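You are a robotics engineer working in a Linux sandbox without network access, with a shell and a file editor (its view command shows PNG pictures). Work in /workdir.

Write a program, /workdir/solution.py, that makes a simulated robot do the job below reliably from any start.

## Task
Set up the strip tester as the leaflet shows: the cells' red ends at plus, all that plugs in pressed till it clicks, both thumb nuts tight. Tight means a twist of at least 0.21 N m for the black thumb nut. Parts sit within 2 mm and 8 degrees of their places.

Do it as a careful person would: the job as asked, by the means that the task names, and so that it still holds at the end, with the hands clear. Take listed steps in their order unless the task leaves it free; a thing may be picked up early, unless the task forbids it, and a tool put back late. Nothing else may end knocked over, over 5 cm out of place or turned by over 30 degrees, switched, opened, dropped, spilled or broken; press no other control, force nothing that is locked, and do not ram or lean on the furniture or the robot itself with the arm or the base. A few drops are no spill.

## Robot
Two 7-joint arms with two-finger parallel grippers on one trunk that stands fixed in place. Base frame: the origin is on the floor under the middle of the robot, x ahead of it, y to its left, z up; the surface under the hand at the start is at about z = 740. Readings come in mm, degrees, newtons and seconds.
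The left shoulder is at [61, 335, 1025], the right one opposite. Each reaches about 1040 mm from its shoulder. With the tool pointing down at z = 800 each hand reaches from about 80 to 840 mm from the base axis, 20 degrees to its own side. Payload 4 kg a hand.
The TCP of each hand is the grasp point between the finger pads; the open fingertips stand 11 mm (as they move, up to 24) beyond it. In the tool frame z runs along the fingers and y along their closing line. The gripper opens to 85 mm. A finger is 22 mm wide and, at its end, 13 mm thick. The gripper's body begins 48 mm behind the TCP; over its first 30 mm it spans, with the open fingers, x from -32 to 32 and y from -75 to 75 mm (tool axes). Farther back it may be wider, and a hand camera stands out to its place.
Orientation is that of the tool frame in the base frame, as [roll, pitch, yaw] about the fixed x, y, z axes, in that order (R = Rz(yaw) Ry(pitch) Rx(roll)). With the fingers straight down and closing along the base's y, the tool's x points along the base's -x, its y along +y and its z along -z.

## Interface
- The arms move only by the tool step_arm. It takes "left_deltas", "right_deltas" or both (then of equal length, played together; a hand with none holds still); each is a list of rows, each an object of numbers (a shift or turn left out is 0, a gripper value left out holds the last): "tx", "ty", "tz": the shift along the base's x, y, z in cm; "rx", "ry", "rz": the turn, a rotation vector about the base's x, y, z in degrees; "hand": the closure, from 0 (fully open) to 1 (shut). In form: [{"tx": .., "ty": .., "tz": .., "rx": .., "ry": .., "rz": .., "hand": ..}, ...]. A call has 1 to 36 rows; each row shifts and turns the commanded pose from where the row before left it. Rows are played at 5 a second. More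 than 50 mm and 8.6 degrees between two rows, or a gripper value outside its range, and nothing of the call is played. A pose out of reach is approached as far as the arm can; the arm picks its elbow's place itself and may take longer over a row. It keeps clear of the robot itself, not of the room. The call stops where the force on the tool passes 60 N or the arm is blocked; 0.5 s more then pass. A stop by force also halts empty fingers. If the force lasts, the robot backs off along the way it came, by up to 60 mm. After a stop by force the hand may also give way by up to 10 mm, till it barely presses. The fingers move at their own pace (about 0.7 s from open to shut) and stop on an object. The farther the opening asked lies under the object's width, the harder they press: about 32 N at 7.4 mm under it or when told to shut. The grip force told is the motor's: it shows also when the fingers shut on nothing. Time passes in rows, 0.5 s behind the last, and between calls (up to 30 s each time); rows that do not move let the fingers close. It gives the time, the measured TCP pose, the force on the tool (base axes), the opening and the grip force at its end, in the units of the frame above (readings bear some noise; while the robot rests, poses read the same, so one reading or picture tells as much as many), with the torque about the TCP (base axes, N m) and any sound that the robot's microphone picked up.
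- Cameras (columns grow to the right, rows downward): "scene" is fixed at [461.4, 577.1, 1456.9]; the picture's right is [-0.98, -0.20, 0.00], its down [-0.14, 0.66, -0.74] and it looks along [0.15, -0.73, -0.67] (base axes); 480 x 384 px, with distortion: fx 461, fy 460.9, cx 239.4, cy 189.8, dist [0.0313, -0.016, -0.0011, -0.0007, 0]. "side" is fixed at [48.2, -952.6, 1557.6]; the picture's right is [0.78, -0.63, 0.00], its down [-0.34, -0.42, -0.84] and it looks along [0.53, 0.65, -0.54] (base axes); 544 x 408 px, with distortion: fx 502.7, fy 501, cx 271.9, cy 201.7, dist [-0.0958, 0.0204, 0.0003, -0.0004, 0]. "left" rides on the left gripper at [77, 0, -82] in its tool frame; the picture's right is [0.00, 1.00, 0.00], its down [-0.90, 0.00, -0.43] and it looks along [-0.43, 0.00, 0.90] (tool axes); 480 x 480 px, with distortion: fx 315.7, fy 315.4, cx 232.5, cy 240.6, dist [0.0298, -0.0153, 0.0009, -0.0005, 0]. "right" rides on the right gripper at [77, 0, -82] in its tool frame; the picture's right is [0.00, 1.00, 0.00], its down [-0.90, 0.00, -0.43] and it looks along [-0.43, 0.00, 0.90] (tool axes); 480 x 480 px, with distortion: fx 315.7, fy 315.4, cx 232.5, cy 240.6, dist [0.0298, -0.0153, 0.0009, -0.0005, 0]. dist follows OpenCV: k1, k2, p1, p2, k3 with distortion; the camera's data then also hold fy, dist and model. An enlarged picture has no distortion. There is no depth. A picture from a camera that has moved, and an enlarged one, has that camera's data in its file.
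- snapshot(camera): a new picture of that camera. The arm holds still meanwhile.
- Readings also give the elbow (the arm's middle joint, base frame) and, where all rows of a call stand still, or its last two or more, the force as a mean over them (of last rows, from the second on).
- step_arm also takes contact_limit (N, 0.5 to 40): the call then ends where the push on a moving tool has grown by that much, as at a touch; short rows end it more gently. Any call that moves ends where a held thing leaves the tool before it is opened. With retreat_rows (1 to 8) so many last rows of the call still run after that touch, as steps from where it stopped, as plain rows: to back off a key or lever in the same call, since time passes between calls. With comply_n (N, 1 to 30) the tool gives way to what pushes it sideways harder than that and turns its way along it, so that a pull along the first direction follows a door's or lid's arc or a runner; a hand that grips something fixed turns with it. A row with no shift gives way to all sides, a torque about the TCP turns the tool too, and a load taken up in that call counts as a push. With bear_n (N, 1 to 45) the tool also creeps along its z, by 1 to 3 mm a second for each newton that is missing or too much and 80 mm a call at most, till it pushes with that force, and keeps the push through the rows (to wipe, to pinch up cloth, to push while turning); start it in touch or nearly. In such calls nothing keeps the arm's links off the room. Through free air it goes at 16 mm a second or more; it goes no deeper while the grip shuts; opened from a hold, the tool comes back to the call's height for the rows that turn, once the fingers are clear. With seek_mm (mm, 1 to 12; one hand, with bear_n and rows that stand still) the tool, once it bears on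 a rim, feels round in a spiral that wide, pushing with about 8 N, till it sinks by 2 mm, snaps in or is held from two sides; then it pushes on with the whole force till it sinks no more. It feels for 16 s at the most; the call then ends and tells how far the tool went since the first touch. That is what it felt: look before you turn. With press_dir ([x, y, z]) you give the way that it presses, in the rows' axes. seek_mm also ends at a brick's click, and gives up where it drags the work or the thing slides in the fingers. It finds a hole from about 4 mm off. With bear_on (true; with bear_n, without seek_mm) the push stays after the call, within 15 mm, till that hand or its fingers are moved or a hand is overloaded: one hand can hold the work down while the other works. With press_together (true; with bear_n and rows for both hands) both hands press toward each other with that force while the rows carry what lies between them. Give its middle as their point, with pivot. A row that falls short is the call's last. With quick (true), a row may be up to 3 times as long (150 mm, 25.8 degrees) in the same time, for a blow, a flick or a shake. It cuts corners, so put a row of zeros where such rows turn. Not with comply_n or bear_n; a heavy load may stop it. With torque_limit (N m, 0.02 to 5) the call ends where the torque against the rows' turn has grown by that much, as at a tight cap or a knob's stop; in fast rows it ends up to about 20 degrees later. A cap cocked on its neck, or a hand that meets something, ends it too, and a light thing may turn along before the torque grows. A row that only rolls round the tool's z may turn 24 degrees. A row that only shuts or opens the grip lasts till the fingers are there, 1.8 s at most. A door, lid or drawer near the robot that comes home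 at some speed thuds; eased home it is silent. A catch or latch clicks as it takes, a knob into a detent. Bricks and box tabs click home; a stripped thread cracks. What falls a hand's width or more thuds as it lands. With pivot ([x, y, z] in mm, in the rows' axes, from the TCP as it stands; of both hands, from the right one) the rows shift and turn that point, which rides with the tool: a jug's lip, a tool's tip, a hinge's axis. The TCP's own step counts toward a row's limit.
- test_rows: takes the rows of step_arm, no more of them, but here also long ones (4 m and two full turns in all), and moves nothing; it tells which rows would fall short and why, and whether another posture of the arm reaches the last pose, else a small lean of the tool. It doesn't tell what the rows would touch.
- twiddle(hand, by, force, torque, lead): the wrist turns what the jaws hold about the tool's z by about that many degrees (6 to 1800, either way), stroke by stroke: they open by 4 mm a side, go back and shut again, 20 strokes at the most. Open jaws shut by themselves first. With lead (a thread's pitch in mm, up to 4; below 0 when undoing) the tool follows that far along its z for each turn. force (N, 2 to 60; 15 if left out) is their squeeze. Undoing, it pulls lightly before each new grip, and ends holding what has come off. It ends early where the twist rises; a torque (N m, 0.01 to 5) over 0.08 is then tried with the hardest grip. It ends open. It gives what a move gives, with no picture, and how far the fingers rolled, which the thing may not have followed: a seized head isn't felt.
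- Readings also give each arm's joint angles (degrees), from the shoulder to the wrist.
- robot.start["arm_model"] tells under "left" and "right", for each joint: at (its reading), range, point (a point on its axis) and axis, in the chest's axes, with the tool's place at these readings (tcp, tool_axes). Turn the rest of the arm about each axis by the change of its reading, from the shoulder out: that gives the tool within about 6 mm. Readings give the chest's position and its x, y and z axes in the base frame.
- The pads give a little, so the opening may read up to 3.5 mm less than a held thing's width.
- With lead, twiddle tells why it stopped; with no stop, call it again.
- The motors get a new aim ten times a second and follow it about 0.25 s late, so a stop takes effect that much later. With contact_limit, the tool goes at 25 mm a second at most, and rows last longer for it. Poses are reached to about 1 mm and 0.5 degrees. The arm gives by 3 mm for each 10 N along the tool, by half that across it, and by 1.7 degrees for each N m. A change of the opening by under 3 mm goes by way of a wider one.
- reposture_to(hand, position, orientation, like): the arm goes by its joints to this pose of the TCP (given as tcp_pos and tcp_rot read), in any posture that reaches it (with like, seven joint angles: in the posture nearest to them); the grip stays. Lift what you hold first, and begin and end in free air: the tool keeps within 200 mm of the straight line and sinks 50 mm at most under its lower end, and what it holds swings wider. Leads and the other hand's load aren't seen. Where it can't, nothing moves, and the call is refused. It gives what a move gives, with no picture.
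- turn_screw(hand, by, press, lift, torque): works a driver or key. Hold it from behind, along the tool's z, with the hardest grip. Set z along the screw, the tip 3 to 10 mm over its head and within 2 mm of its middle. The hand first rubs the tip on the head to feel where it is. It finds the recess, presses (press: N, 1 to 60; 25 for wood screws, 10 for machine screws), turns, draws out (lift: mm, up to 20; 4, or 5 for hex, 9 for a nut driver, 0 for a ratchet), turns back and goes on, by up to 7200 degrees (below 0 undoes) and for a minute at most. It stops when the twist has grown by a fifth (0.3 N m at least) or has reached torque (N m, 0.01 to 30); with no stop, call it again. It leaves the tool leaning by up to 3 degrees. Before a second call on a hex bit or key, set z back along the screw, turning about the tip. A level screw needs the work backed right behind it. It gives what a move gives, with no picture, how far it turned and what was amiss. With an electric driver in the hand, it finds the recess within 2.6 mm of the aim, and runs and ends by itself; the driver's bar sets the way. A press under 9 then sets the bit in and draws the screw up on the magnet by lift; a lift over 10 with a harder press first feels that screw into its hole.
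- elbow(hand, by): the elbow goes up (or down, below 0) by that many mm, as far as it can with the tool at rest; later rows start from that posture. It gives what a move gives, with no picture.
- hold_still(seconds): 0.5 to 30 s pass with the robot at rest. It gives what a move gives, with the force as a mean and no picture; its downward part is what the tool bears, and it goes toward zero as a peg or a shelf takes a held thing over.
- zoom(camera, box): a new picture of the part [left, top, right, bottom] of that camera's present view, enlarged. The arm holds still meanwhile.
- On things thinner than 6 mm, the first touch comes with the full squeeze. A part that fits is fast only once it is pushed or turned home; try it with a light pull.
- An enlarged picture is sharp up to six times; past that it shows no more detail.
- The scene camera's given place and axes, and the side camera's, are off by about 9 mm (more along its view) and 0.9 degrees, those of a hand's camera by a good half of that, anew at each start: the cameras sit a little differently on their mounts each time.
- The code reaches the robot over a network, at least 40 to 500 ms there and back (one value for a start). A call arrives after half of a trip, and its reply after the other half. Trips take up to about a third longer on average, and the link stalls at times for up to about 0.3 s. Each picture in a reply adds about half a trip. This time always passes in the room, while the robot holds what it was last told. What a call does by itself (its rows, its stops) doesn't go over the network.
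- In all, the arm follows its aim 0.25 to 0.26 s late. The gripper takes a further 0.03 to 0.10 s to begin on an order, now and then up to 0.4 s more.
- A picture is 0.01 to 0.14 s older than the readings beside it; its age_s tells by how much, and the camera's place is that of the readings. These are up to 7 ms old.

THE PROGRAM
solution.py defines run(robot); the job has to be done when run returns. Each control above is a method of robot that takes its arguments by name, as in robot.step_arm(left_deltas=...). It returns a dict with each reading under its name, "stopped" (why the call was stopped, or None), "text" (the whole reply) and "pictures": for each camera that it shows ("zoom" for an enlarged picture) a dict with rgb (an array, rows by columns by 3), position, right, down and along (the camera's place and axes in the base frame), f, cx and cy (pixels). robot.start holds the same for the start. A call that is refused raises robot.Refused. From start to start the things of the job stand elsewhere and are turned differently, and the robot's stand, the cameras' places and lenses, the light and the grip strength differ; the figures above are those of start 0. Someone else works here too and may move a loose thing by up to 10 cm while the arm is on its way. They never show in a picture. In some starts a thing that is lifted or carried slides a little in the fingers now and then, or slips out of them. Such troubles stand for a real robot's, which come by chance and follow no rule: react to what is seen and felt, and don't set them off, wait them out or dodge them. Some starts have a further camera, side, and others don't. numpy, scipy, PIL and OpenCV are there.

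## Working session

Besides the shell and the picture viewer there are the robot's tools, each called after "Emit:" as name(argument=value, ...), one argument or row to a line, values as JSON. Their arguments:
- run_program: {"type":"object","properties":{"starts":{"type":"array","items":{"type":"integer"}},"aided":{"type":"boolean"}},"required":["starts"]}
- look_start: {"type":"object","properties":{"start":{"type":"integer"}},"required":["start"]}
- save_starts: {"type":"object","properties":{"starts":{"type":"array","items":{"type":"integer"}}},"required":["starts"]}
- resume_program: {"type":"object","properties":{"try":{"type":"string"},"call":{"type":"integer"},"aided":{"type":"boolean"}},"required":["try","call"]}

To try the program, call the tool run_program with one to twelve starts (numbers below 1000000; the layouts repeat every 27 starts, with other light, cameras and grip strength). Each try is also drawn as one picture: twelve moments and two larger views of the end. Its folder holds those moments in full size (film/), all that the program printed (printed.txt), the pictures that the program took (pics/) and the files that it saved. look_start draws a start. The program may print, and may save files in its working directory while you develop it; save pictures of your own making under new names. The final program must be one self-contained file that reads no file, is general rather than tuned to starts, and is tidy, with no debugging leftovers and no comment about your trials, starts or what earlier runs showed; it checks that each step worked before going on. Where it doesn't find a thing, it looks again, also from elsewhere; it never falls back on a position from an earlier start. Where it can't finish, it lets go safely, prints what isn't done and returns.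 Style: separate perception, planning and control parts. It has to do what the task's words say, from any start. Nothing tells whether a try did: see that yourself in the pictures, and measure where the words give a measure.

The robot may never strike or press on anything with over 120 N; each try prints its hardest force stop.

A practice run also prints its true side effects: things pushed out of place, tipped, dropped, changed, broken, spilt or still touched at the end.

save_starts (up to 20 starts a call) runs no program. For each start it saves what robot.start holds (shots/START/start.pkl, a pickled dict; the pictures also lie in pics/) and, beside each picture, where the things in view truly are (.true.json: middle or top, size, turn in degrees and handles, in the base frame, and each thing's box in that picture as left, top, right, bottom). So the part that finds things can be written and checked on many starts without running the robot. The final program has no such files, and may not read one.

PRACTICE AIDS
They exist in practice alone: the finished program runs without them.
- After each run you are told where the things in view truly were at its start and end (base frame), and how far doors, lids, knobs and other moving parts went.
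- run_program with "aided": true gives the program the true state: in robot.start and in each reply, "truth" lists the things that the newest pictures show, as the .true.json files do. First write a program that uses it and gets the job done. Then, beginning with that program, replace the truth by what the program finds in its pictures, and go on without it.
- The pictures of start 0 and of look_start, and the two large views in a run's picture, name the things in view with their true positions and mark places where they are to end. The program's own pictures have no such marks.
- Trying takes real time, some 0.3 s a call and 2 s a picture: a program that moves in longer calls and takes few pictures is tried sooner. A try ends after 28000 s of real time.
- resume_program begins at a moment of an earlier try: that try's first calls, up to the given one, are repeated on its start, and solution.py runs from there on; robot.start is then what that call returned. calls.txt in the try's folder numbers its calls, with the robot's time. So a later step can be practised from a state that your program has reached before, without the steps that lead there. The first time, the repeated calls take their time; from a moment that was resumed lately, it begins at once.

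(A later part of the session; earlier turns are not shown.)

```bash
cd /workdir && cat src/p10_job.py
```

```text
# ======================================================================================
# Control: the job
# ======================================================================================

TIGHT = 0.21
MOST_TRIES = 16
MOST_SCANS = 24


class Job:
    """Surveys the bench and fits the parts in the leaflet's order, checking each."""

    def __init__(self, robot):
        self.rig = Rig(robot)
        self.arms = self.rig.arms
        self.bench = None
        self.busy = None
        self.shaken = False
        self.scans = 0

    # ---- Getting about

    def park(self, arm, held=None, afresh=False):
        """Take an arm home, and see that it has its usual posture there. Gives whether it got there."""
        if not arm.twisted:
            self.rig.follow(arm, route(Relief(self.bench), arm, arm.home, *bulk([arm.opening], held)))
        if arm.pose.gap(arm.home)[0] > 100:
            way = [arm.aim, arm.aim.raised(arm.home.p[2] - arm.aim.p[2]), Pose(arm.home.p + [60, -100 * arm.side, 0], arm.aim.R)]
            self.rig.follow(arm, [arm.drawn_in(pose) for pose in in_rows(way, 30)])
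        self.rig.untangle(arm, afresh)
        return arm.pose.gap(arm.home)[0] < 100

    def employ(self, arm):
        """Have only this arm out over the bench."""
        if self.busy not in (None, arm) and not (self.park(self.busy) or self.park(self.busy)):
            raise Trouble(f"the {self.busy.name} arm could not be taken out of the way")
        self.busy = arm

    def travel(self, arm, goal, opening=None, held=None, relief=None):
        """Move through free air to a goal, if need be by way of a fresh posture. Gives whether the hand got there."""
        relief = relief or Relief(self.bench)
        points, pads = bulk([arm.opening, opening or arm.opening], held)
        for again in (False, True):
            if again or arm.twisted:
                self.park(arm, held, True)
            if self.rig.follow(arm, route(relief, arm, goal, points, pads), opening):
                return False
            distance, angle = arm.pose.gap(arm.drawn_in(goal))
            if distance < 5 and angle < 3:
                return True
        arm.shunned.append(goal)
        return False

    # ---- Looking

    def survey(self):
        """Find the tester, calibrate the hand cameras on it, and map the parts and the clutter."""
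        guess = rough_tester([View(picture) for picture in self.rig.robot.start["pictures"].values()])
        for attempt in range(3):
            if attempt or guess is None:
                for arm in self.arms:
                    self.rig.glide(arm, arm.home.shifted([-60 * attempt, 0, 0]))
                guess = rough_tester(self.rig.room_views())
            if guess is None:
                continue
            rows, closeups, scouts = self.sweep(guess)
            views = [view for row in rows for view in row]
            tester = calibrate(views + closeups, guess)
            if tester:
                break
        else:
            raise Trouble("the tester was not found")
        white_balance(views, tester)
        self.bench = bench = Bench(tester)
        bench.add_loose(find_parts(views, tester.apply(SEARCH_MIDDLE), SEARCH_HALF, bench.missing, bench.fixed))
        bench.fixtures = find_parts(views, tester.apply([-170, 0, 0]), (110, 290), dict.fromkeys(HOLDERS, 1),
                                    bench.fixed + bench.loose)
        bench.map_clutter(np.vstack([stereo_points(a, b) for row in rows + scouts for a, b in zip(row, row[1:])]))

    def sweep(self, tester):
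        """Take the survey's pictures: rows of views of the table, close views of the tester, and pairs of the leaflets."""
        def look(arm, station, *zoom):
            self.rig.glide(arm, station)
            return self.rig.picture(arm, *zoom)

        rows, closeups, scouts = [], [], []
        for arm in self.arms:
            self.rig.glide(arm, arm.home)
            self.rig.untangle(arm)
        for arm in self.arms:
            near, far = survey_stations(arm, tester)
            rows.append([look(arm, station) for station in near])
            closeups.append(look(arm, tester_station(arm, tester), tester.apply([0, -20, 0]), 130))
            rows.append([look(arm, station) for station in far])
            scouts.append([look(arm, station) for station in scout_stations(arm, tester)])
            self.rig.glide(arm, arm.home)
            self.rig.untangle(arm)
        return rows, closeups, scouts

    def look_round(self, target, radius=None):
        """Pictures of a point from several sides: whole views, or enlarged to a radius about it."""
        relief, views = Relief(self.bench), []
        arm = min(self.arms, key=lambda arm: vantage(relief, arm, target, -UP, 300)[1] + (arm is not self.busy))
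        self.employ(arm)
        for sight in [(0.1, 0.35, -1), (0.45, 0, -1), (0.1, -0.35, -1), (-0.2, 0, -1)]:
            pose, cost = vantage(relief, arm, target, sight, 300)
            if np.isfinite(cost):
                self.travel(arm, pose, FULL_OPENING, relief=relief)
                views.append(self.rig.picture(arm, target, radius))
        return views

    def examine(self, part, reach=12):
        """Look closely for a loose part within reach of where it's thought to be. Gives whether it was found and entered."""
        bench, views = self.bench, self.look_round(part.centre, part.kind.shape.radius + reach + 6)
        found = likeliest(part.kind, views, part.centre, reach, bench.ground(), bench.solid, [part.pose])
        if found and found[0].score > SURE:
            found[0].examined = True
            bench.add_loose(found[:1])
            return True
        return False

    def verify(self, part):
        """Whether close pictures from several sides show a part sitting at its place on the tester."""
        views = self.look_round(part.centre, part.kind.shape.radius + 12)
        seen = refit(part, views, self.blockers(part), [1.5, 1.5, 1.5, 2, 2, 2], (2, 1.2, 0.8))
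        return seen.score > 0.85 * SURE and seen.sits_at(part.pose, 3.5 if part.kind.clicks else 2.7, 5)

    def search(self, kind, near):
        """Look for the missing parts of a kind: at the open places near a point, round that point, then all over the table."""
        bench = self.bench
        for other, place in next(filter(None, open_places(bench))):
            part = Part(kind, place)
            if other is kind and bench.missing[kind] and np.linalg.norm((place.p - near)[:2]) < 35 and self.verify(part):
                part.slack = kind.clicks or kind is NUT
                bench.fitted.append(part)
        spots = [bench.tester.pose.apply([x, y, 0]) for x in (-160, 60) for y in (-330, -110, 110, 330)]
        for spot in [near] + sorted(spots, key=lambda spot: np.linalg.norm(spot - near)):
            if bench.missing[kind]:
                self.scan(np.r_[spot[:2], TABLE + 20])

    def scan(self, spot):
        """Look round a spot: check the loose parts that should be there, and enter the missing ones that are."""
        self.scans += 1
        if self.scans > MOST_SCANS:
            raise Trouble("the search led nowhere")
        bench, views = self.bench, self.look_round(spot)
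        for part in list(bench.loose):
            if np.linalg.norm((part.centre - spot)[:2]) < 110 and len(views_of(part, views)) > 2:
                seen = settle(part, views, self.blockers(part))
                if seen.score < 1.25 * FOUND:
                    bench.loose.remove(part)
                elif seen.score > SURE and not seen.sits_at(part.pose, 1.5, 3):
                    bench.loose[bench.loose.index(part)] = seen
        for sought in bench.missing:
            found = likeliest(sought, views, spot, 160, bench.ground(), bench.solid)
            for part in found[:2]:
                if bench.missing[sought] and part.score > 0.75 * found[0].score:
                    self.examine(part)

    def blockers(self, part):
        """The things that may hide a part."""
        return [thing.placed for thing in self.bench.solid if thing is not part]

    def sight(self, arm, part, spread, reaches):
        """A part as a close picture from where the hand is shows it."""
        view = self.rig.picture(arm, part.centre, max(part.kind.shape.radius + 20, 40))
        return refit(part, [view], self.blockers(part), spread, reaches)

    # ---- Handling

    def approach(self, move, opening):
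        """Bring the open fingers just over a part, by a close look at it. Gives the part as seen and the pick, or None."""
        arm, part, bench = move.arm, move.part, self.bench
        relief, points = Relief(bench), bulk([opening])[0]
        self.employ(arm)
        if not self.travel(arm, hover(relief, arm, move.pick, points), opening, relief=relief):
            return None
        seen = self.sight(arm, part, [3, 3, 0, 0, 0, 6], (3, 2, 1.2, 0.8))
        if seen.score < PLAIN and not part.examined:
            bench.loose.remove(part)
            if seen.score < 0.7 * FOUND or not self.examine(seen):
                self.search(part.kind, part.centre)
            return None
        if seen.score < SURE:
            seen = part
        distance, angle = seen.pose.gap(part.pose)
        pick = seen.pose @ part.pose.inverse() @ move.pick
        bench.loose[bench.loose.index(part)], seen.examined = seen, part.examined
        rise = np.clip(relief.shortfall(pick, points, 7) + 8, 25, 70)
        if distance < 3 and angle < 4 and self.travel(arm, pick.shifted(rise * way_out(pick)), relief=relief):
            return seen, pick
        return None

    def take(self, move):
        """Pick up a part. Gives it with its pose in the tool's frame, or None."""
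        arm, rig = move.arm, self.rig
        opening = roomy_opening(Relief(self.bench, move.part), move.pick, move.width)
        part, pick = self.approach(move, opening) or (None, None)
        if not part:
            return None
        self.bench.loose.remove(part)
        start = arm.aim
        if not rig.slide(arm, pick, 5, contact_limit=5) and arm.pose.gap(pick)[0] > 1.8:
            rig.slide(arm, pick, 2, contact_limit=5)
        if arm.pose.gap(pick)[0] < 3:
            rig.follow(arm, [0])
            held = Held(part.kind, arm.pose.inverse() @ part.pose, part.score, None if move.goal else arm.opening)
            held.examined = part.examined
            if arm.opening > 2.5 and abs(arm.opening - held.width) < 3:
                stuck = rig.slide(arm, arm.aim.raised(6), 3, contact_limit=12) or rig.slide(arm, arm.aim.raised(22), 9)
                if rig.still_holds(arm, held) and not stuck or arm.pose.p[2] > pick.p[2] + 20:
                    return held
        rig.release(arm, opening, start.p - arm.aim.p)
        for either in self.arms:
            either.shunned += [pick, pick @ Pose(R=about_z(180))]
        self.search(part.kind, part.centre)
        return None

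    def bring(self, arm, held, goal, fitting):
        """Carry a part to just over a goal and see how it sits in the fingers.

        Gives the part as held and the tool pose that puts it at the goal; that is None if it can't be done.
        """
        kind, relief, examined, held = held.kind, Relief(self.bench), held.examined, held.squared()
        snug = Relief(self.bench, sleeved=[goal]) if fitting and kind is SLEEVE else relief
        for _ in range(2):
            cost, tool = holding_stance(snug, arm, held, goal, fitting)
            if not self.rig.still_holds(arm, held) or cost > 2 * BLOCKED:
                return held, None
            cargo = held.pose.apply(kind.shape.points)
            above = tool.raised(max(kind.lead * fitting + 18, relief.shortfall(tool, cargo, 5) + 14))
            arrived = self.travel(arm, above, held=held, relief=relief)
            if not (self.rig.still_holds(arm, held) and arrived):
                return held, None
            seen = seen_in_hand(held, self.rig.picture(arm, arm.pose.apply(held.centre), max(kind.shape.radius + 12, 30)))
            if seen.score < SURE:
                return held, tool if examined or not fitting else None
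            distance, angle = seen.pose.gap(held.pose)
            tool, held = tool @ held.pose @ seen.pose.inverse(), seen
            if distance < 3 and angle < 4:
                break
        return held, tool

    def insert(self, arm, held, tool, goal):
        """Lower the held part to the tool pose that puts it at a goal. Gives whether it went home."""
        rig, kind = self.rig, held.kind
        tipped = Part(kind, goal).corners[:, 2].min() - Part(kind, tool @ held.pose).corners[:, 2].min()

        def short():
            return arm.pose.p[2] - tool.p[2] - np.clip(tipped, 0, 2)

        def home():
            return "snap" in rig.sounds and short() < 7 if kind.clicks else short() < 2.5

        def lower(aside=0.0):
            """From just over the rim, make up for the arm's error and come down till something is touched."""
            arm.settle(None)
            line = tool.shifted(aside * self.bench.tester.pose.R[:, 0])
            way = [arm.aim, line.raised(kind.lead + 3), line.raised(-3)]
            rig.follow(arm, [arm.drawn_in(pose) for pose in in_rows(way, 2.5, 2)], contact_limit=4)

        rig.heard("snap")
        rig.slide(arm, tool.raised(kind.lead + 4), 4, contact_limit=4)
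        lower()
        if kind is STRIP:
            # Rubbing round on the pins would work the blocks loose, so the strip is lifted for each new try.
            for aside in (1.3, -1.3, 0.0):
                if rig.still_holds(arm, held) and short() > 1.6:
                    lower(aside)
        elif rig.still_holds(arm, held) and not home() and (kind.clicks or short() > kind.lead - 3):
            rig.seek(arm, 10, 4)
        if rig.still_holds(arm, held) and not home():
            rig.slide(arm, arm.aim.raised(-max(short(), 0) - 8), 1.5, contact_limit=16 if kind.clicks else 7)
        if kind is CELL and home():
            rig.slide(arm, arm.aim.raised(-max(short(), 0) - 4), 1, contact_limit=8)
        return home()

    def let_go(self, arm, held):
        """Open the fingers and draw them off the part. Gives the part where it was left."""
        part, tool = Part(held.kind, arm.pose @ held.pose), arm.pose
        opening = roomy_opening(Relief(self.bench, sleeved=[part.pose] * (held.kind is SLEEVE)), tool, held.width)
        self.bench.loose.append(part)
        height = np.clip(Relief(self.bench).shortfall(tool, bulk([opening])[0], 7) + 5, 15, 60)
        self.rig.release(arm, opening, height * way_out(tool))
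        self.bench.loose.remove(part)
        return part

    def set_down(self, arm, held, rest=None):
        """Put the held part on the table: in a given pose if that can be done, else on any free spot as it is held."""
        tool = None
        if rest:
            held, tool = self.bring(arm, held, rest, False)
        for _ in range(3):
            if tool is None:
                tool = spare_stance(self.bench, arm, held)
                tool = tool if tool and self.travel(arm, tool.raised(30), held=held) else None
                self.rig.still_holds(arm, held)
        if tool is None:
            raise Trouble(f"the {held.kind.name} could not be put down")
        self.rig.slide(arm, tool.raised(-12), 2.5, contact_limit=3)
        part = self.let_go(arm, Held(held.kind, held.pose, held.score, arm.opening))
        flat = laid_flat(part.kind, part.pose)
        if flat and rest:
            self.bench.add_loose([Part(part.kind, flat)])
        elif not self.examine(part, 35):
            self.search(part.kind, part.centre)

    def fit(self, arm, held, goal):
        """Fit the held part to its place and check it. Where it doesn't go home, put it down."""
        for _ in range(2):
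            held, tool = self.bring(arm, held, goal, True)
            if tool is None:
                break
            if self.insert(arm, held, tool, goal):
                self.let_go(arm, held)
                part = Part(held.kind, goal)
                part.slack = part.kind is NUT
                return self.inspect(arm, part, tool)
            self.rig.slide(arm, tool.raised(held.kind.lead + 18), 5)
        self.set_down(arm, held)

    def inspect(self, arm, part, tool):
        """See whether a part that was let go at a tool pose sits in its place. If so, enter it as fitted; else find it."""
        bench = self.bench
        bench.fitted.append(part)
        self.travel(arm, hover(Relief(bench), arm, tool, bulk([arm.opening])[0]))
        seen = self.sight(arm, part, [1.5, 1.5, 0, 0, 0, 2], (2, 1.2, 0.8))
        if not (seen.score > SURE and seen.sits_at(part.pose, 2.2, 4) or self.verify(part)):
            bench.fitted.remove(part)
            self.search(part.kind, part.centre)

    def press(self, part):
        """Press a fitted part home with the shut fingertips."""
        arm, tool = pressing_stance(Relief(self.bench, part), self.arms, part)
        part.slack = False
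        if arm:
            self.employ(arm)
            if self.travel(arm, tool.raised(15), 0.1):
                self.rig.slide(arm, tool.raised(-6), 2, contact_limit=11)
                self.rig.slide(arm, tool.raised(20), 10)

    def tighten(self, nut):
        """Run a thumb nut down its post stroke by stroke, and turn it tight."""
        rig, bench = self.rig, self.bench
        down = nut.pose.raised(-NUT_TRAVEL)
        arm, stroke = nut_stroke(Relief(bench, nut), self.arms, down, self.busy)
        if arm:
            self.employ(arm)
        if not (arm and self.travel(arm, stroke[0].raised(30), 38)):
            raise Trouble("a thumb nut is out of reach")
        rig.slide(arm, stroke[0].raised(1), 5, contact_limit=5)
        arc, stride = STROKE_STEP * (len(stroke) - 1), 24 if angle_between(stroke[0].R[:, 2], -UP) < 5 else 16

        def at(angle):
            return stroke[0].swung(about_z(-angle), down.p)

        def swing(first, last):
            return [at(angle) for angle in np.linspace(first, last, int(abs(last - first) / stride) + 2)[1:]]

        def reached():
            return (stroke[0].heading - arm.pose.heading + 20) % 360 - 20

        def comes_tight():
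            """Turn on in small steps, aiming at a good margin; the more the pads slip, the less of it is asked."""
            rig.follow(arm, [0])
            for angle in np.arange(reached(), arc, 3)[1:16]:
                rig.follow(arm, [at(angle)])
                twists.append((arm.torque + np.cross(arm.pose.p - down.p, arm.force) / 1000)[2])
                margin = max(0.11 - 0.002 * len(twists), 0.035)
                if twists[-1] > TIGHT + 0.18 or np.mean(sorted(twists)[-2:]) > TIGHT + margin:
                    return True
            return False

        twists = [0.0]
        for _ in range(int(1.6 * 360 * NUT_TRAVEL / THREAD_PITCH / arc) + 3):
            if rig.follow(arm, [24, *swing(0, arc)], quick=True, torque_limit=0.13) and comes_tight():
                rig.release(arm, 38, 30 * UP)
                bench.fitted.remove(nut)
                return self.inspect(arm, Part(NUT, down), arm.pose.raised(-30))
            rig.follow(arm, [38, *[pose.raised(1) for pose in swing(reached(), 0)]], quick=True)
        raise Trouble("a thumb nut did not come tight")

    # ---- The whole

    def carry_out(self, move):
        """Make a move. Where the part is lost on the way, find it again."""
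        arm, kind = move.arm, move.part.kind
        try:
            held = self.take(move)
            if held:
                (self.fit if move.fitting else self.set_down)(arm, held, move.goal)
        except Lost:
            self.shaken = True
            self.rig.slide(arm, arm.aim.raised(30), 10)
            self.search(kind, arm.pose.p + fingertip(0) * arm.pose.R[:, 2])
        if self.rig.heard("pop"):
            self.bench.loosen((move.goal or move.pick).p)

    def audit(self):
        """After a fall, check the fitted parts that nothing holds down yet."""
        fitted, self.shaken = self.bench.fitted, False
        if not any(part.kind is PLATE for part in fitted):
            for part in [part for part in fitted if part.kind in (STOP, STRIP)]:
                if not self.verify(part):
                    fitted.remove(part)
                    self.search(part.kind, part.centre)

    def advance(self):
        """Do what comes next: make a fitted part fast, clear the tester of a stray part, or fit the leaflet's next part."""
        bench = self.bench
        for part in bench.fitted:
            if part.slack and not bench.strays:
                return self.tighten(part) if part.kind is NUT else self.press(part)
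        parts = bench.strays[:1]
        if parts:
            kind, self.shaken = parts[0].kind, True
            goals = [place for step in open_places(bench) for other, place in step if other is kind]
        elif self.shaken:
            return self.audit()
        else:
            kind, goals = next_places(bench)
            parts = [part for part in bench.loose if part.kind is kind]
        if not parts:
            self.search(kind, bench.tester.centre)
            if bench.missing[kind] and not any(part.kind is kind for part in bench.loose):
                raise Trouble(f"the next {kind.name} was not found")
            return None
        move = best_move(bench, self.arms, parts, goals, self.busy, not bench.strays)
        if move is None:
            raise Trouble(f"no way to fit the next {kind.name} was found")
        return self.carry_out(move)

    def undone(self):
        """What is still to do, in words."""
        if not self.bench:
            return ["everything"]
        return ([f"{kind.name} (not fitted)" for step in open_places(self.bench) for kind, _ in step]
                + [f"{part.kind.name} (not fast)" for part in self.bench.fitted if part.slack])

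    def do(self):
        """Do the job, for as long as it gets on."""
        self.survey()
        most = tries = 0
        while self.undone():
            if len(self.bench.fitted) > most:
                most, tries, self.scans = len(self.bench.fitted), 0, 0
                for arm in self.arms:
                    arm.shunned.clear()
            tries += 1
            if tries > MOST_TRIES:
                raise Trouble("the tries led nowhere")
            self.advance()

    def finish(self):
        """Lay down what the hand may still hold, and take it clear of the bench."""
        arm = self.busy
        if arm:
            if arm.squeeze > 5 and arm.opening > 2.5:
                self.rig.slide(arm, arm.aim.raised(TABLE - arm.aim.p[2]), 5, contact_limit=3)
                self.rig.release(arm, arm.opening + 12, 40 * UP)
            self.park(arm)


def run(robot):
    job = Job(robot)
    try:
        job.do()
    except (Trouble, robot.Refused) as trouble:
        print(f"Stopped: {trouble}. Not done: {', '.join(job.undone())}.")
    job.finish()
```

```bash
cd /workdir && cat src/p0_head.py src/p1_geometry.py src/p2_hand.py
```

```text
import collections
import contextlib
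import functools
import itertools

import cv2
import numpy as np
from scipy.spatial import ConvexHull, cKDTree
from scipy.spatial.transform import Rotation


# ======================================================================================
# Geometry
# ======================================================================================

UP = np.array([0.0, 0.0, 1.0])


def unit(v):
    v = np.asarray(v, float)
    return v / np.maximum(np.linalg.norm(v, axis=-1, keepdims=True), 1e-12)


def turn(vector):
    """Rotation matrix of a rotation vector in degrees."""
    return cv2.Rodrigues(np.radians(np.asarray(vector, float)).reshape(3, 1))[0]


def turn_vector(matrix):
    """Rotation vector, in degrees, of a rotation matrix."""
    return Rotation.from_matrix(matrix).as_rotvec(degrees=True)


def about_z(degrees):
    return turn([0, 0, degrees])


def turn_between(a, b):
    """The shortest rotation that takes direction a to direction b."""
    axis = np.cross(a, b)
    angle = np.degrees(np.arctan2(np.linalg.norm(axis), np.dot(a, b)))
    if np.linalg.norm(axis) < 1e-9:
        axis = np.cross(a, np.eye(3)[np.argmin(np.abs(a))])
    return turn(unit(axis) * angle)


def angle_between(a, b):
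    return np.degrees(np.arccos(np.clip((unit(a) * unit(b)).sum(-1), -1, 1)))


def wrap(degrees):
    return (degrees + 180.0) % 360.0 - 180.0


def spread_out(points, count):
    """So many of the points, chosen to lie far apart."""
    chosen, distance = [], np.linalg.norm(points - points.mean(0), axis=1) + 1e6
    for _ in range(count):
        chosen.append(points[distance.argmax()])
        distance = np.minimum(distance, np.linalg.norm(points - chosen[-1], axis=1))
    return np.array(chosen)


class Pose:
    """A rigid placement, or an array of them: position p and rotation matrix R."""

    def __init__(self, p=(0, 0, 0), R=None):
        self.p = np.array(p, float)
        self.R = np.eye(3) if R is None else np.array(R, float)

    @staticmethod
    def stack(poses):
        return Pose([pose.p for pose in poses], [pose.R for pose in poses])

    def __getitem__(self, index):
        return Pose(self.p[index], self.R[index])

    def __matmul__(self, other):
        return Pose(self.p + (self.R @ other.p[..., None])[..., 0], self.R @ other.R)

    def inverse(self):
        back = np.swapaxes(self.R, -1, -2)
        return Pose(-(back @ self.p[..., None])[..., 0], back)

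    def apply(self, points):
        turned = np.asarray(points, float) @ np.swapaxes(self.R, -1, -2)
        return turned + (self.p[:, None] if self.p.ndim > 1 and turned.ndim > 2 else self.p)

    def local(self, points):
        return (np.asarray(points, float) - self.p) @ self.R

    def shifted(self, by):
        return Pose(self.p + by, self.R)

    def raised(self, by):
        return Pose(self.p + by * UP, self.R)

    def nudged(self, step):
        """Shifted by step[:3] and turned about its own origin by step[3:], in outer axes."""
        return Pose(self.p + step[:3], turn(step[3:6]) @ self.R)

    def swung(self, rotation, point):
        """Turned by a rotation matrix about a point."""
        return Pose(point + (rotation @ (self.p - point)[..., None])[..., 0], rotation @ self.R)

    def gap(self, other):
        """Distance and angle to another pose."""
        return np.linalg.norm(self.p - other.p), np.linalg.norm(turn_vector(self.R @ other.R.T))

    @property
    def heading(self):
        return np.degrees(np.arctan2(self.R[1, 0], self.R[0, 0]))

    @property
    def tilt(self):
        return angle_between(self.R[..., 2], UP)


class Solid:
    """A convex body, given by its corners."""

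    def __init__(self, corners):
        self.corners = np.asarray(corners, float)
        hull = ConvexHull(self.corners)
        planes, face_of = np.unique(np.round(hull.equations, 4) + 0.0, axis=0, return_inverse=True)
        self.normals, self.offsets = planes[:, :3], planes[:, 3]
        self.edges = []
        for i, (triangle, around) in enumerate(zip(hull.simplices, hull.neighbors)):
            for k, j in enumerate(around):
                if i < j and self.normals[face_of[i]] @ self.normals[face_of[j]] < 0.9999:
                    a, b = self.corners[np.delete(triangle, k)]
                    self.edges.append((a, b, self.normals[face_of[i]], self.normals[face_of[j]]))
        self.centre = (self.corners.min(0) + self.corners.max(0)) / 2
        self.radius = np.linalg.norm(self.corners - self.centre, axis=1).max()

    def distance(self, points):
        """Lower bound of the distance of points to the body; negative inside."""
        return (points @ self.normals.T + self.offsets).max(-1)

    def top(self, pose, x, y):
        """Height of the body's upper surface over the places x, y, when it has this pose; 0 beside it."""
        normals = self.normals @ pose.R.T
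        room = pose.p @ normals.T - self.offsets - x[..., None] * normals[:, 0] - y[..., None] * normals[:, 1]
        rising = normals[:, 2] > 0
        heights = (room + 0.4 * np.hypot(*normals[:, :2].T)) / np.where(rising, normals[:, 2] + 1e-9, normals[:, 2] - 1e-9)
        top = heights[..., rising].min(-1)
        return np.where(top >= heights[..., ~rising].max(-1), top, 0.0)

    def hides(self, eye, points, grow=0.0):
        """Whether the lines of sight from eye to points pass through the body."""
        at_eye = self.normals @ eye + self.offsets - grow
        slope = (points - eye) @ self.normals.T
        with np.errstate(divide="ignore", invalid="ignore"):
            crossing = -at_eye / slope
        enter = np.where(slope < 0, crossing, 0.0).max(1)
        leave = np.where(slope > 0, crossing, 1.0).min(1)
        return np.maximum(enter, 0.0) < np.minimum(leave, 1.0)


def box(x, y, z, at=(0, 0)):
    """A box over the ranges x, y, z; a single number is a width about zero."""
    spans = [(-s / 2, s / 2) if np.isscalar(s) else s for s in (x, y, z)]
    return Solid(np.array(list(itertools.product(*spans))) + [*at, 0])


def lathe(profile, at=(0, 0), sides=32):
    """A body of revolution about an upright axis, from (radius, height) pairs."""
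    angles = np.arange(sides) * 2 * np.pi / sides
    return Solid([(at[0] + r * np.cos(a), at[1] + r * np.sin(a), z) for r, z in profile for a in angles])


def cylinder(radius, z, at=(0, 0), sides=32):
    return lathe([(radius, z[0]), (radius, z[1])], at, sides)


def circle(radius, z, at=(0, 0), facing=1.0, sides=24):
    """A round mark on a level face, as a list of edges."""
    angles = np.arange(sides + 1) * 2 * np.pi / sides
    reach = radius / np.cos(np.pi / sides)
    return outline([(at[0] + reach * np.cos(a), at[1] + reach * np.sin(a), z) for a in angles], facing)


def oblong(x, y, z, at):
    """A rectangular mark on a level face, as a list of edges."""
    return outline([(at[0] + a * x / 2, at[1] + b * y / 2, z) for a, b in ((-1, -1), (1, -1), (1, 1), (-1, 1), (-1, -1))])


def outline(points, facing=1.0):
    """A line drawn on a level face, as a list of edges."""
    points = np.asarray(points, float)
    return [(a, b, facing * UP, facing * UP) for a, b in zip(points[:-1], points[1:])]


class Shape:
    """Solids and surface marks, with sample points along all of their edges."""

    def __init__(self, solids, marks=(), spacing=1.5, creases=True):
        self.solids = list(solids)
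        self.corners = np.vstack([s.corners for s in self.solids])
        self.centre = (self.corners.min(0) + self.corners.max(0)) / 2
        self.radius = np.linalg.norm(self.corners - self.centre, axis=1).max()
        rows = []
        for owner, edges in [*enumerate(s.edges for s in self.solids), (-1, marks)]:
            for a, b, one, other in edges:
                count = max(1, int(round(np.linalg.norm(b - a) / spacing)))
                inner = owner < 0 or (creases and one @ other < 0.8)
                for t in (np.arange(count) + 0.5) / count:
                    rows.append([*(a + t * (b - a)), *unit(b - a), *one, *other, inner, owner])
        rows = np.array(rows)
        for k, solid in enumerate(self.solids):
            lifted = rows[:, :3] + 0.05 * UP
            rows = rows[(rows[:, 13] == k) | (rows[:, 13] < 0) | (solid.distance(lifted) > 0.01)]
        self.points, self.tangents, self.one, self.other = (rows[:, k:k + 3] for k in (0, 3, 6, 9))
        self.inner, self.owner = rows[:, 12] > 0, rows[:, 13].astype(int)

    def distance(self, points):
        return np.min([s.distance(points) for s in self.solids], axis=0)

    def hides(self, eye, points, grow=0.0):
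        return np.any([s.hides(eye, points, grow) for s in self.solids], axis=0)

    def visible_edges(self, eye):
        """Indices of the edge samples that an eye sees, and which of them lie on the outline."""
        sight = unit(eye - self.points)
        one, other = (self.one * sight).sum(1), (self.other * sight).sum(1)
        rim = one * other < 0
        seen = np.flatnonzero(rim | (self.inner & (np.minimum(one, other) > 0.15)))
        seen = seen[~self.hides(eye, self.points[seen], -0.1)]
        return seen, rim[seen]
# ======================================================================================
# The robot's hand and arms
# ======================================================================================

TOOL_DOWN = np.diag([-1.0, 1.0, -1.0])
CAMERA_MOUNT = Pose([77.0, 0.0, -81.5], about_z(90) @ turn([-25.44, 0, 0]))
PICTURE_SIZE = 480
FULL_OPENING = 85.0
PAD_HALF_WIDTH = 11.0


def fingertip(opening):
    """How far the fingertips stand beyond the TCP at this opening."""
    return np.sqrt(57.1 ** 2 - (opening / 2 - 4.9) ** 2) - 32.5


# Boxes in the tool frame, as ranges of x, y and z, that enclose the gripper's body, the wrist and the camera.
HAND_BOXES = [((-32, 32), (-40, 40), (-80, -49)), ((-38, 38), (-44, 44), (-150, -80)), ((-46, 46), (-46, 46), (-350, -135)),
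              ((62, 100), (-15, 15), (-135, -78)), ((-54, 78), (-47, 47), (-168, -135)), ((-54, 62), (-40, 40), (-135, -82))]


def finger_boxes(opening, held=None):
    """Boxes that enclose the fingers. With held, they cover all positions between that width and the opening."""
    inner, outer = (opening if held is None else held) / 2, opening / 2
    tip, back, knuckle = fingertip(2 * inner), fingertip(opening), outer + 33
    finger = [((-11, 11), (inner, outer + 7.5), (back - 38, tip)),
              ((-8, 8), (inner, outer + 13), (back - 38, tip - 3)),
              ((-14, 14), (inner, outer + 18), (back - 58, tip - 35)),
              ((-11, 11), (inner, knuckle), (back - 62, tip - 41)),
              ((-20, 20), (inner, outer + 16), (-90, tip - 41)),
              ((-14, 14), (30, (2 * knuckle + 70) / 3), (-70, tip - 52)),
              ((-14, 14), (30, (knuckle + 140) / 3), (-80, tip - 66)),
              ((-14, 14), (30, 70), (-100, tip - 80))]
    return finger + [(x, (-y[1], -y[0]), z) for x, y, z in finger]


@functools.lru_cache(maxsize=None)
def hand_points(opening, held=None):
    """Points on the hand's surface in the tool frame, and how much room each needs round it to cover the gaps."""
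    boxes = np.array(HAND_BOXES + finger_boxes(opening, held), float)
    centres, halves = boxes.mean(2), np.ptp(boxes, axis=2) / 2
    points, pads = [], []
    for centre, half in zip(centres, halves):
        spacing = 3.7 if centre[2] + half[2] > 0 else 12.0 if centre[2] > -110 else 20.0
        grid = np.array(list(itertools.product(*[np.linspace(-1, 1, int(2 * h / spacing) + 2) for h in half])))
        skin = centre + half * grid[np.abs(grid).max(1) == 1]
        skin = skin[~(np.abs(skin[:, None] - centres) < halves - 0.1).all(2).any(1)]
        points.append(skin)
        pads.append(np.full(len(skin), 0.0 if spacing < 4 else spacing / 2))
    return np.vstack(points), np.concatenate(pads)


def tool_axes(yaw, lean=(0.0, 0.0)):
    """Tool orientation from a yaw and from the degrees that the fingers lean toward +x and +y."""
    return turn([lean[1], -lean[0], 0]) @ about_z(yaw) @ TOOL_DOWN


def yaw_and_lean(R):
    lean = unit(R[:2, 2]) * angle_between(R[:, 2], -UP)
    return Pose(R=turn([lean[1], -lean[0], 0]).T @ R @ TOOL_DOWN).heading, lean


def in_rows(path, stride=46.0, swing=8.2):
    """The poses after the first, with more put between them where one row would be too long."""
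    poses = []
    for a, b in zip(path, path[1:]):
        step = np.r_[b.p - a.p, turn_vector(b.R @ a.R.T)]
        count = int(max(np.linalg.norm(step[:3]) / stride, np.linalg.norm(step[3:]) / swing)) + 1
        poses += [a.nudged(step * k / count) for k in range(1, count + 1)]
    return poses


class Arm:
    """What one arm can reach, and its latest readings. shunned lists tool poses at which it has failed."""

    LONGEST, SHORTEST = 727.0, 275.0
    HOME_JOINTS = [-23, 14, 0, 100, 0, 70, 133]

    def __init__(self, name, start):
        self.name = name
        self.side = 1.0 if name == "left" else -1.0
        model = start["arm_model"][name]
        joints = np.array(model["point"])
        self.shoulder = joints[1] + start["chest position"]
        self.upper = np.linalg.norm(joints[3] - joints[1])
        self.fore = np.linalg.norm(joints[5] - joints[3])
        self.hand = np.linalg.norm(model["tcp"] - joints[5])
        self.camera_offset = np.zeros(3)
        self.camera = CAMERA_MOUNT
        lens = start["pictures"][name]
        self.focal, self.principal = lens["f"], np.array([lens["cx"], lens["cy"]])
        self.white = None
        self.shunned = []
        self.home = Pose([380, self.side * 470, 1030], tool_axes(self.side * 70))
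        self.read(start)
        self.aim = self.pose

    def read(self, reply):
        def value(key):
            return np.array(reply[f"{self.name}_{key}"], float)

        self.pose = Pose(value("tcp_pos"), Rotation.from_euler("xyz", value("tcp_rot"), degrees=True).as_matrix())
        self.opening = float(value("gripper_width"))
        self.squeeze = float(value("grip_force"))
        self.force, self.torque = value("contact_force"), value("wrist_torque")
        self.joints, self.elbow = value("joint angles"), value("elbow")

    @property
    def give(self):
        """How far the force on the tool has pushed it from where it is told to be."""
        return 0.15 * (self.force + self.pose.R[:, 2] * (self.force @ self.pose.R[:, 2]))

    def settle(self, aim):
        """Update where the tool is told to be, from the last row's pose if the rows ran to their end."""
        felt = self.pose.shifted(-self.give * (np.linalg.norm(self.force) > 3))
        if aim is None or np.linalg.norm(aim.p - felt.p) > 3 or np.linalg.norm(turn_vector(aim.R @ felt.R.T)) > 1.5:
            self.aim = felt
        else:
            self.aim = aim.nudged(0.4 * np.r_[felt.p - aim.p, turn_vector(felt.R @ aim.R.T)])

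    @property
    def swivel(self):
        """Degrees that the elbow stands turned away from its highest place."""
        along = unit(self.wrist(self.pose))
        elbow = self.elbow - self.shoulder
        return angle_between(elbow - (elbow @ along) * along, UP - along[2] * along)

    def wrist(self, pose):
        """The wrist's place, seen from the shoulder."""
        return pose.p - self.hand * pose.R[..., 2] - self.shoulder

    @property
    def twisted(self):
        """Whether the wrist has flipped over or the elbow has sunk, so that plans for the usual posture don't hold."""
        return self.joints[5] < 0 or self.swivel > 70

    def posture(self, pose):
        """At tool poses, with the elbow up: shoulder-to-wrist distance, wrist bend and wrist roll.

        Also gives the part of the bend that lies in the arm's plane; the wrist flips over where that passes zero.
        """
        line = self.wrist(pose)
        stretch = np.linalg.norm(line, axis=-1, keepdims=True)
        along = line / stretch
        above = unit(UP - along[..., 2:] * along)
        cosine = np.clip((self.fore ** 2 + stretch ** 2 - self.upper ** 2) / (2 * self.fore * stretch), -1, 1)
        sine = np.sqrt(1 - cosine ** 2)
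        x, y, z = np.einsum("...i,...ij->j...", along * cosine - above * sine, pose.R)
        inward = -((along * sine + above * cosine) * pose.R[..., 2]).sum(-1)
        return stretch[..., 0], *np.degrees([np.arccos(np.clip(z, -1, 1)), -self.side * np.arctan2(y, x), np.arctan2(inward, z)])

    def strain(self, pose):
        """How awkward tool poses are for this arm: 0 is easy, infinity is out of reach."""
        stretch, bend, roll, crook = self.posture(pose)
        across = -self.side * (self.wrist(pose) + self.shoulder)[..., 1]
        possible = ((self.SHORTEST < stretch) & (stretch < self.LONGEST + 3) & (3 < crook) & (bend < 110)
                    & (np.abs(roll) < 165) & (across < 260))
        excess = [(stretch - 700) / 22, (340 - stretch) / 50, (28 - crook) / 10, (bend - 100) / 10,
                  (np.abs(roll) - 125) / 30, (across - 80) / 100]
        dislike = sum(np.clip(9 - np.linalg.norm(pose.p - other.p, axis=-1) / 20
                              - 12 * np.linalg.norm(pose.R - other.R, axis=(-2, -1)), 0, 6) for other in self.shunned)
        return np.where(possible, np.sum(np.maximum(excess, 0) ** 2, axis=0) + dislike, np.inf)

    def eased(self, pose, pivot):
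        """Tool poses, tipped about a level axis through a point as far as is needed to reach them, and by how much."""
        tipped = 0.0
        for _ in range(3):
            line = self.wrist(pose)
            axis = unit(np.cross(line, UP))
            gain = -(np.cross(axis, line + self.shoulder - pivot) * unit(line)).sum(-1)
            angle = np.degrees(np.maximum(np.linalg.norm(line, axis=-1) - (self.LONGEST - 3), 0) / np.maximum(gain, 100))
            pose = pose.swung(Rotation.from_rotvec(axis * angle[..., None], degrees=True).as_matrix(), pivot)
            tipped = tipped + angle
        return pose, tipped

    def drawn_in(self, pose):
        """The pose, moved level toward the shoulder as far as is needed to reach it."""
        line = self.wrist(pose)
        room = np.sqrt(max((self.LONGEST + 2) ** 2 - line[2] ** 2, 0.0))
        return pose.shifted(-unit(line * [1, 1, 0]) * max(np.linalg.norm(line[:2]) - room, 0.0))

    def glide(self, start, goal, roll):
        """Poses from start to goal, turning the way round that the wrist's range allows.

        roll is the wrist's roll at the start. Also gives the roll at the goal.
        """
        (yaw0, lean0), (yaw1, lean1) = yaw_and_lean(start.R), yaw_and_lean(goal.R)

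        def between(swing, shares):
            return [Pose(start.p + t * (goal.p - start.p), tool_axes(yaw0 + t * swing, lean0 + t * (lean1 - lean0)))
                    for t in shares]

        swing = wrap(yaw1 - yaw0)
        rolls = self.posture(Pose.stack(between(swing, np.linspace(0, 1, 9))))[2]
        end = roll + wrap(rolls[0] - roll) + wrap(np.diff(rolls)).sum()
        swing -= self.side * 360 * round((rolls[-1] - end) / 360)
        turning = abs(swing) + np.linalg.norm(lean1 - lean0)
        count = int(max(np.linalg.norm(goal.p - start.p) / 42, turning / 8)) + 1
        return between(swing, np.arange(1, count + 1) / count), rolls[-1]

    def legs(self, corners):
        """The ways from where the tool is to each corner in turn, kept within reach."""
        legs, start, roll = [], self.aim, self.joints[6]
        for corner in corners:
            poses, roll = self.glide(start, corner, roll)
            legs.append([start, *map(self.drawn_in, poses)])
            start = legs[-1][-1]
        return legs
```

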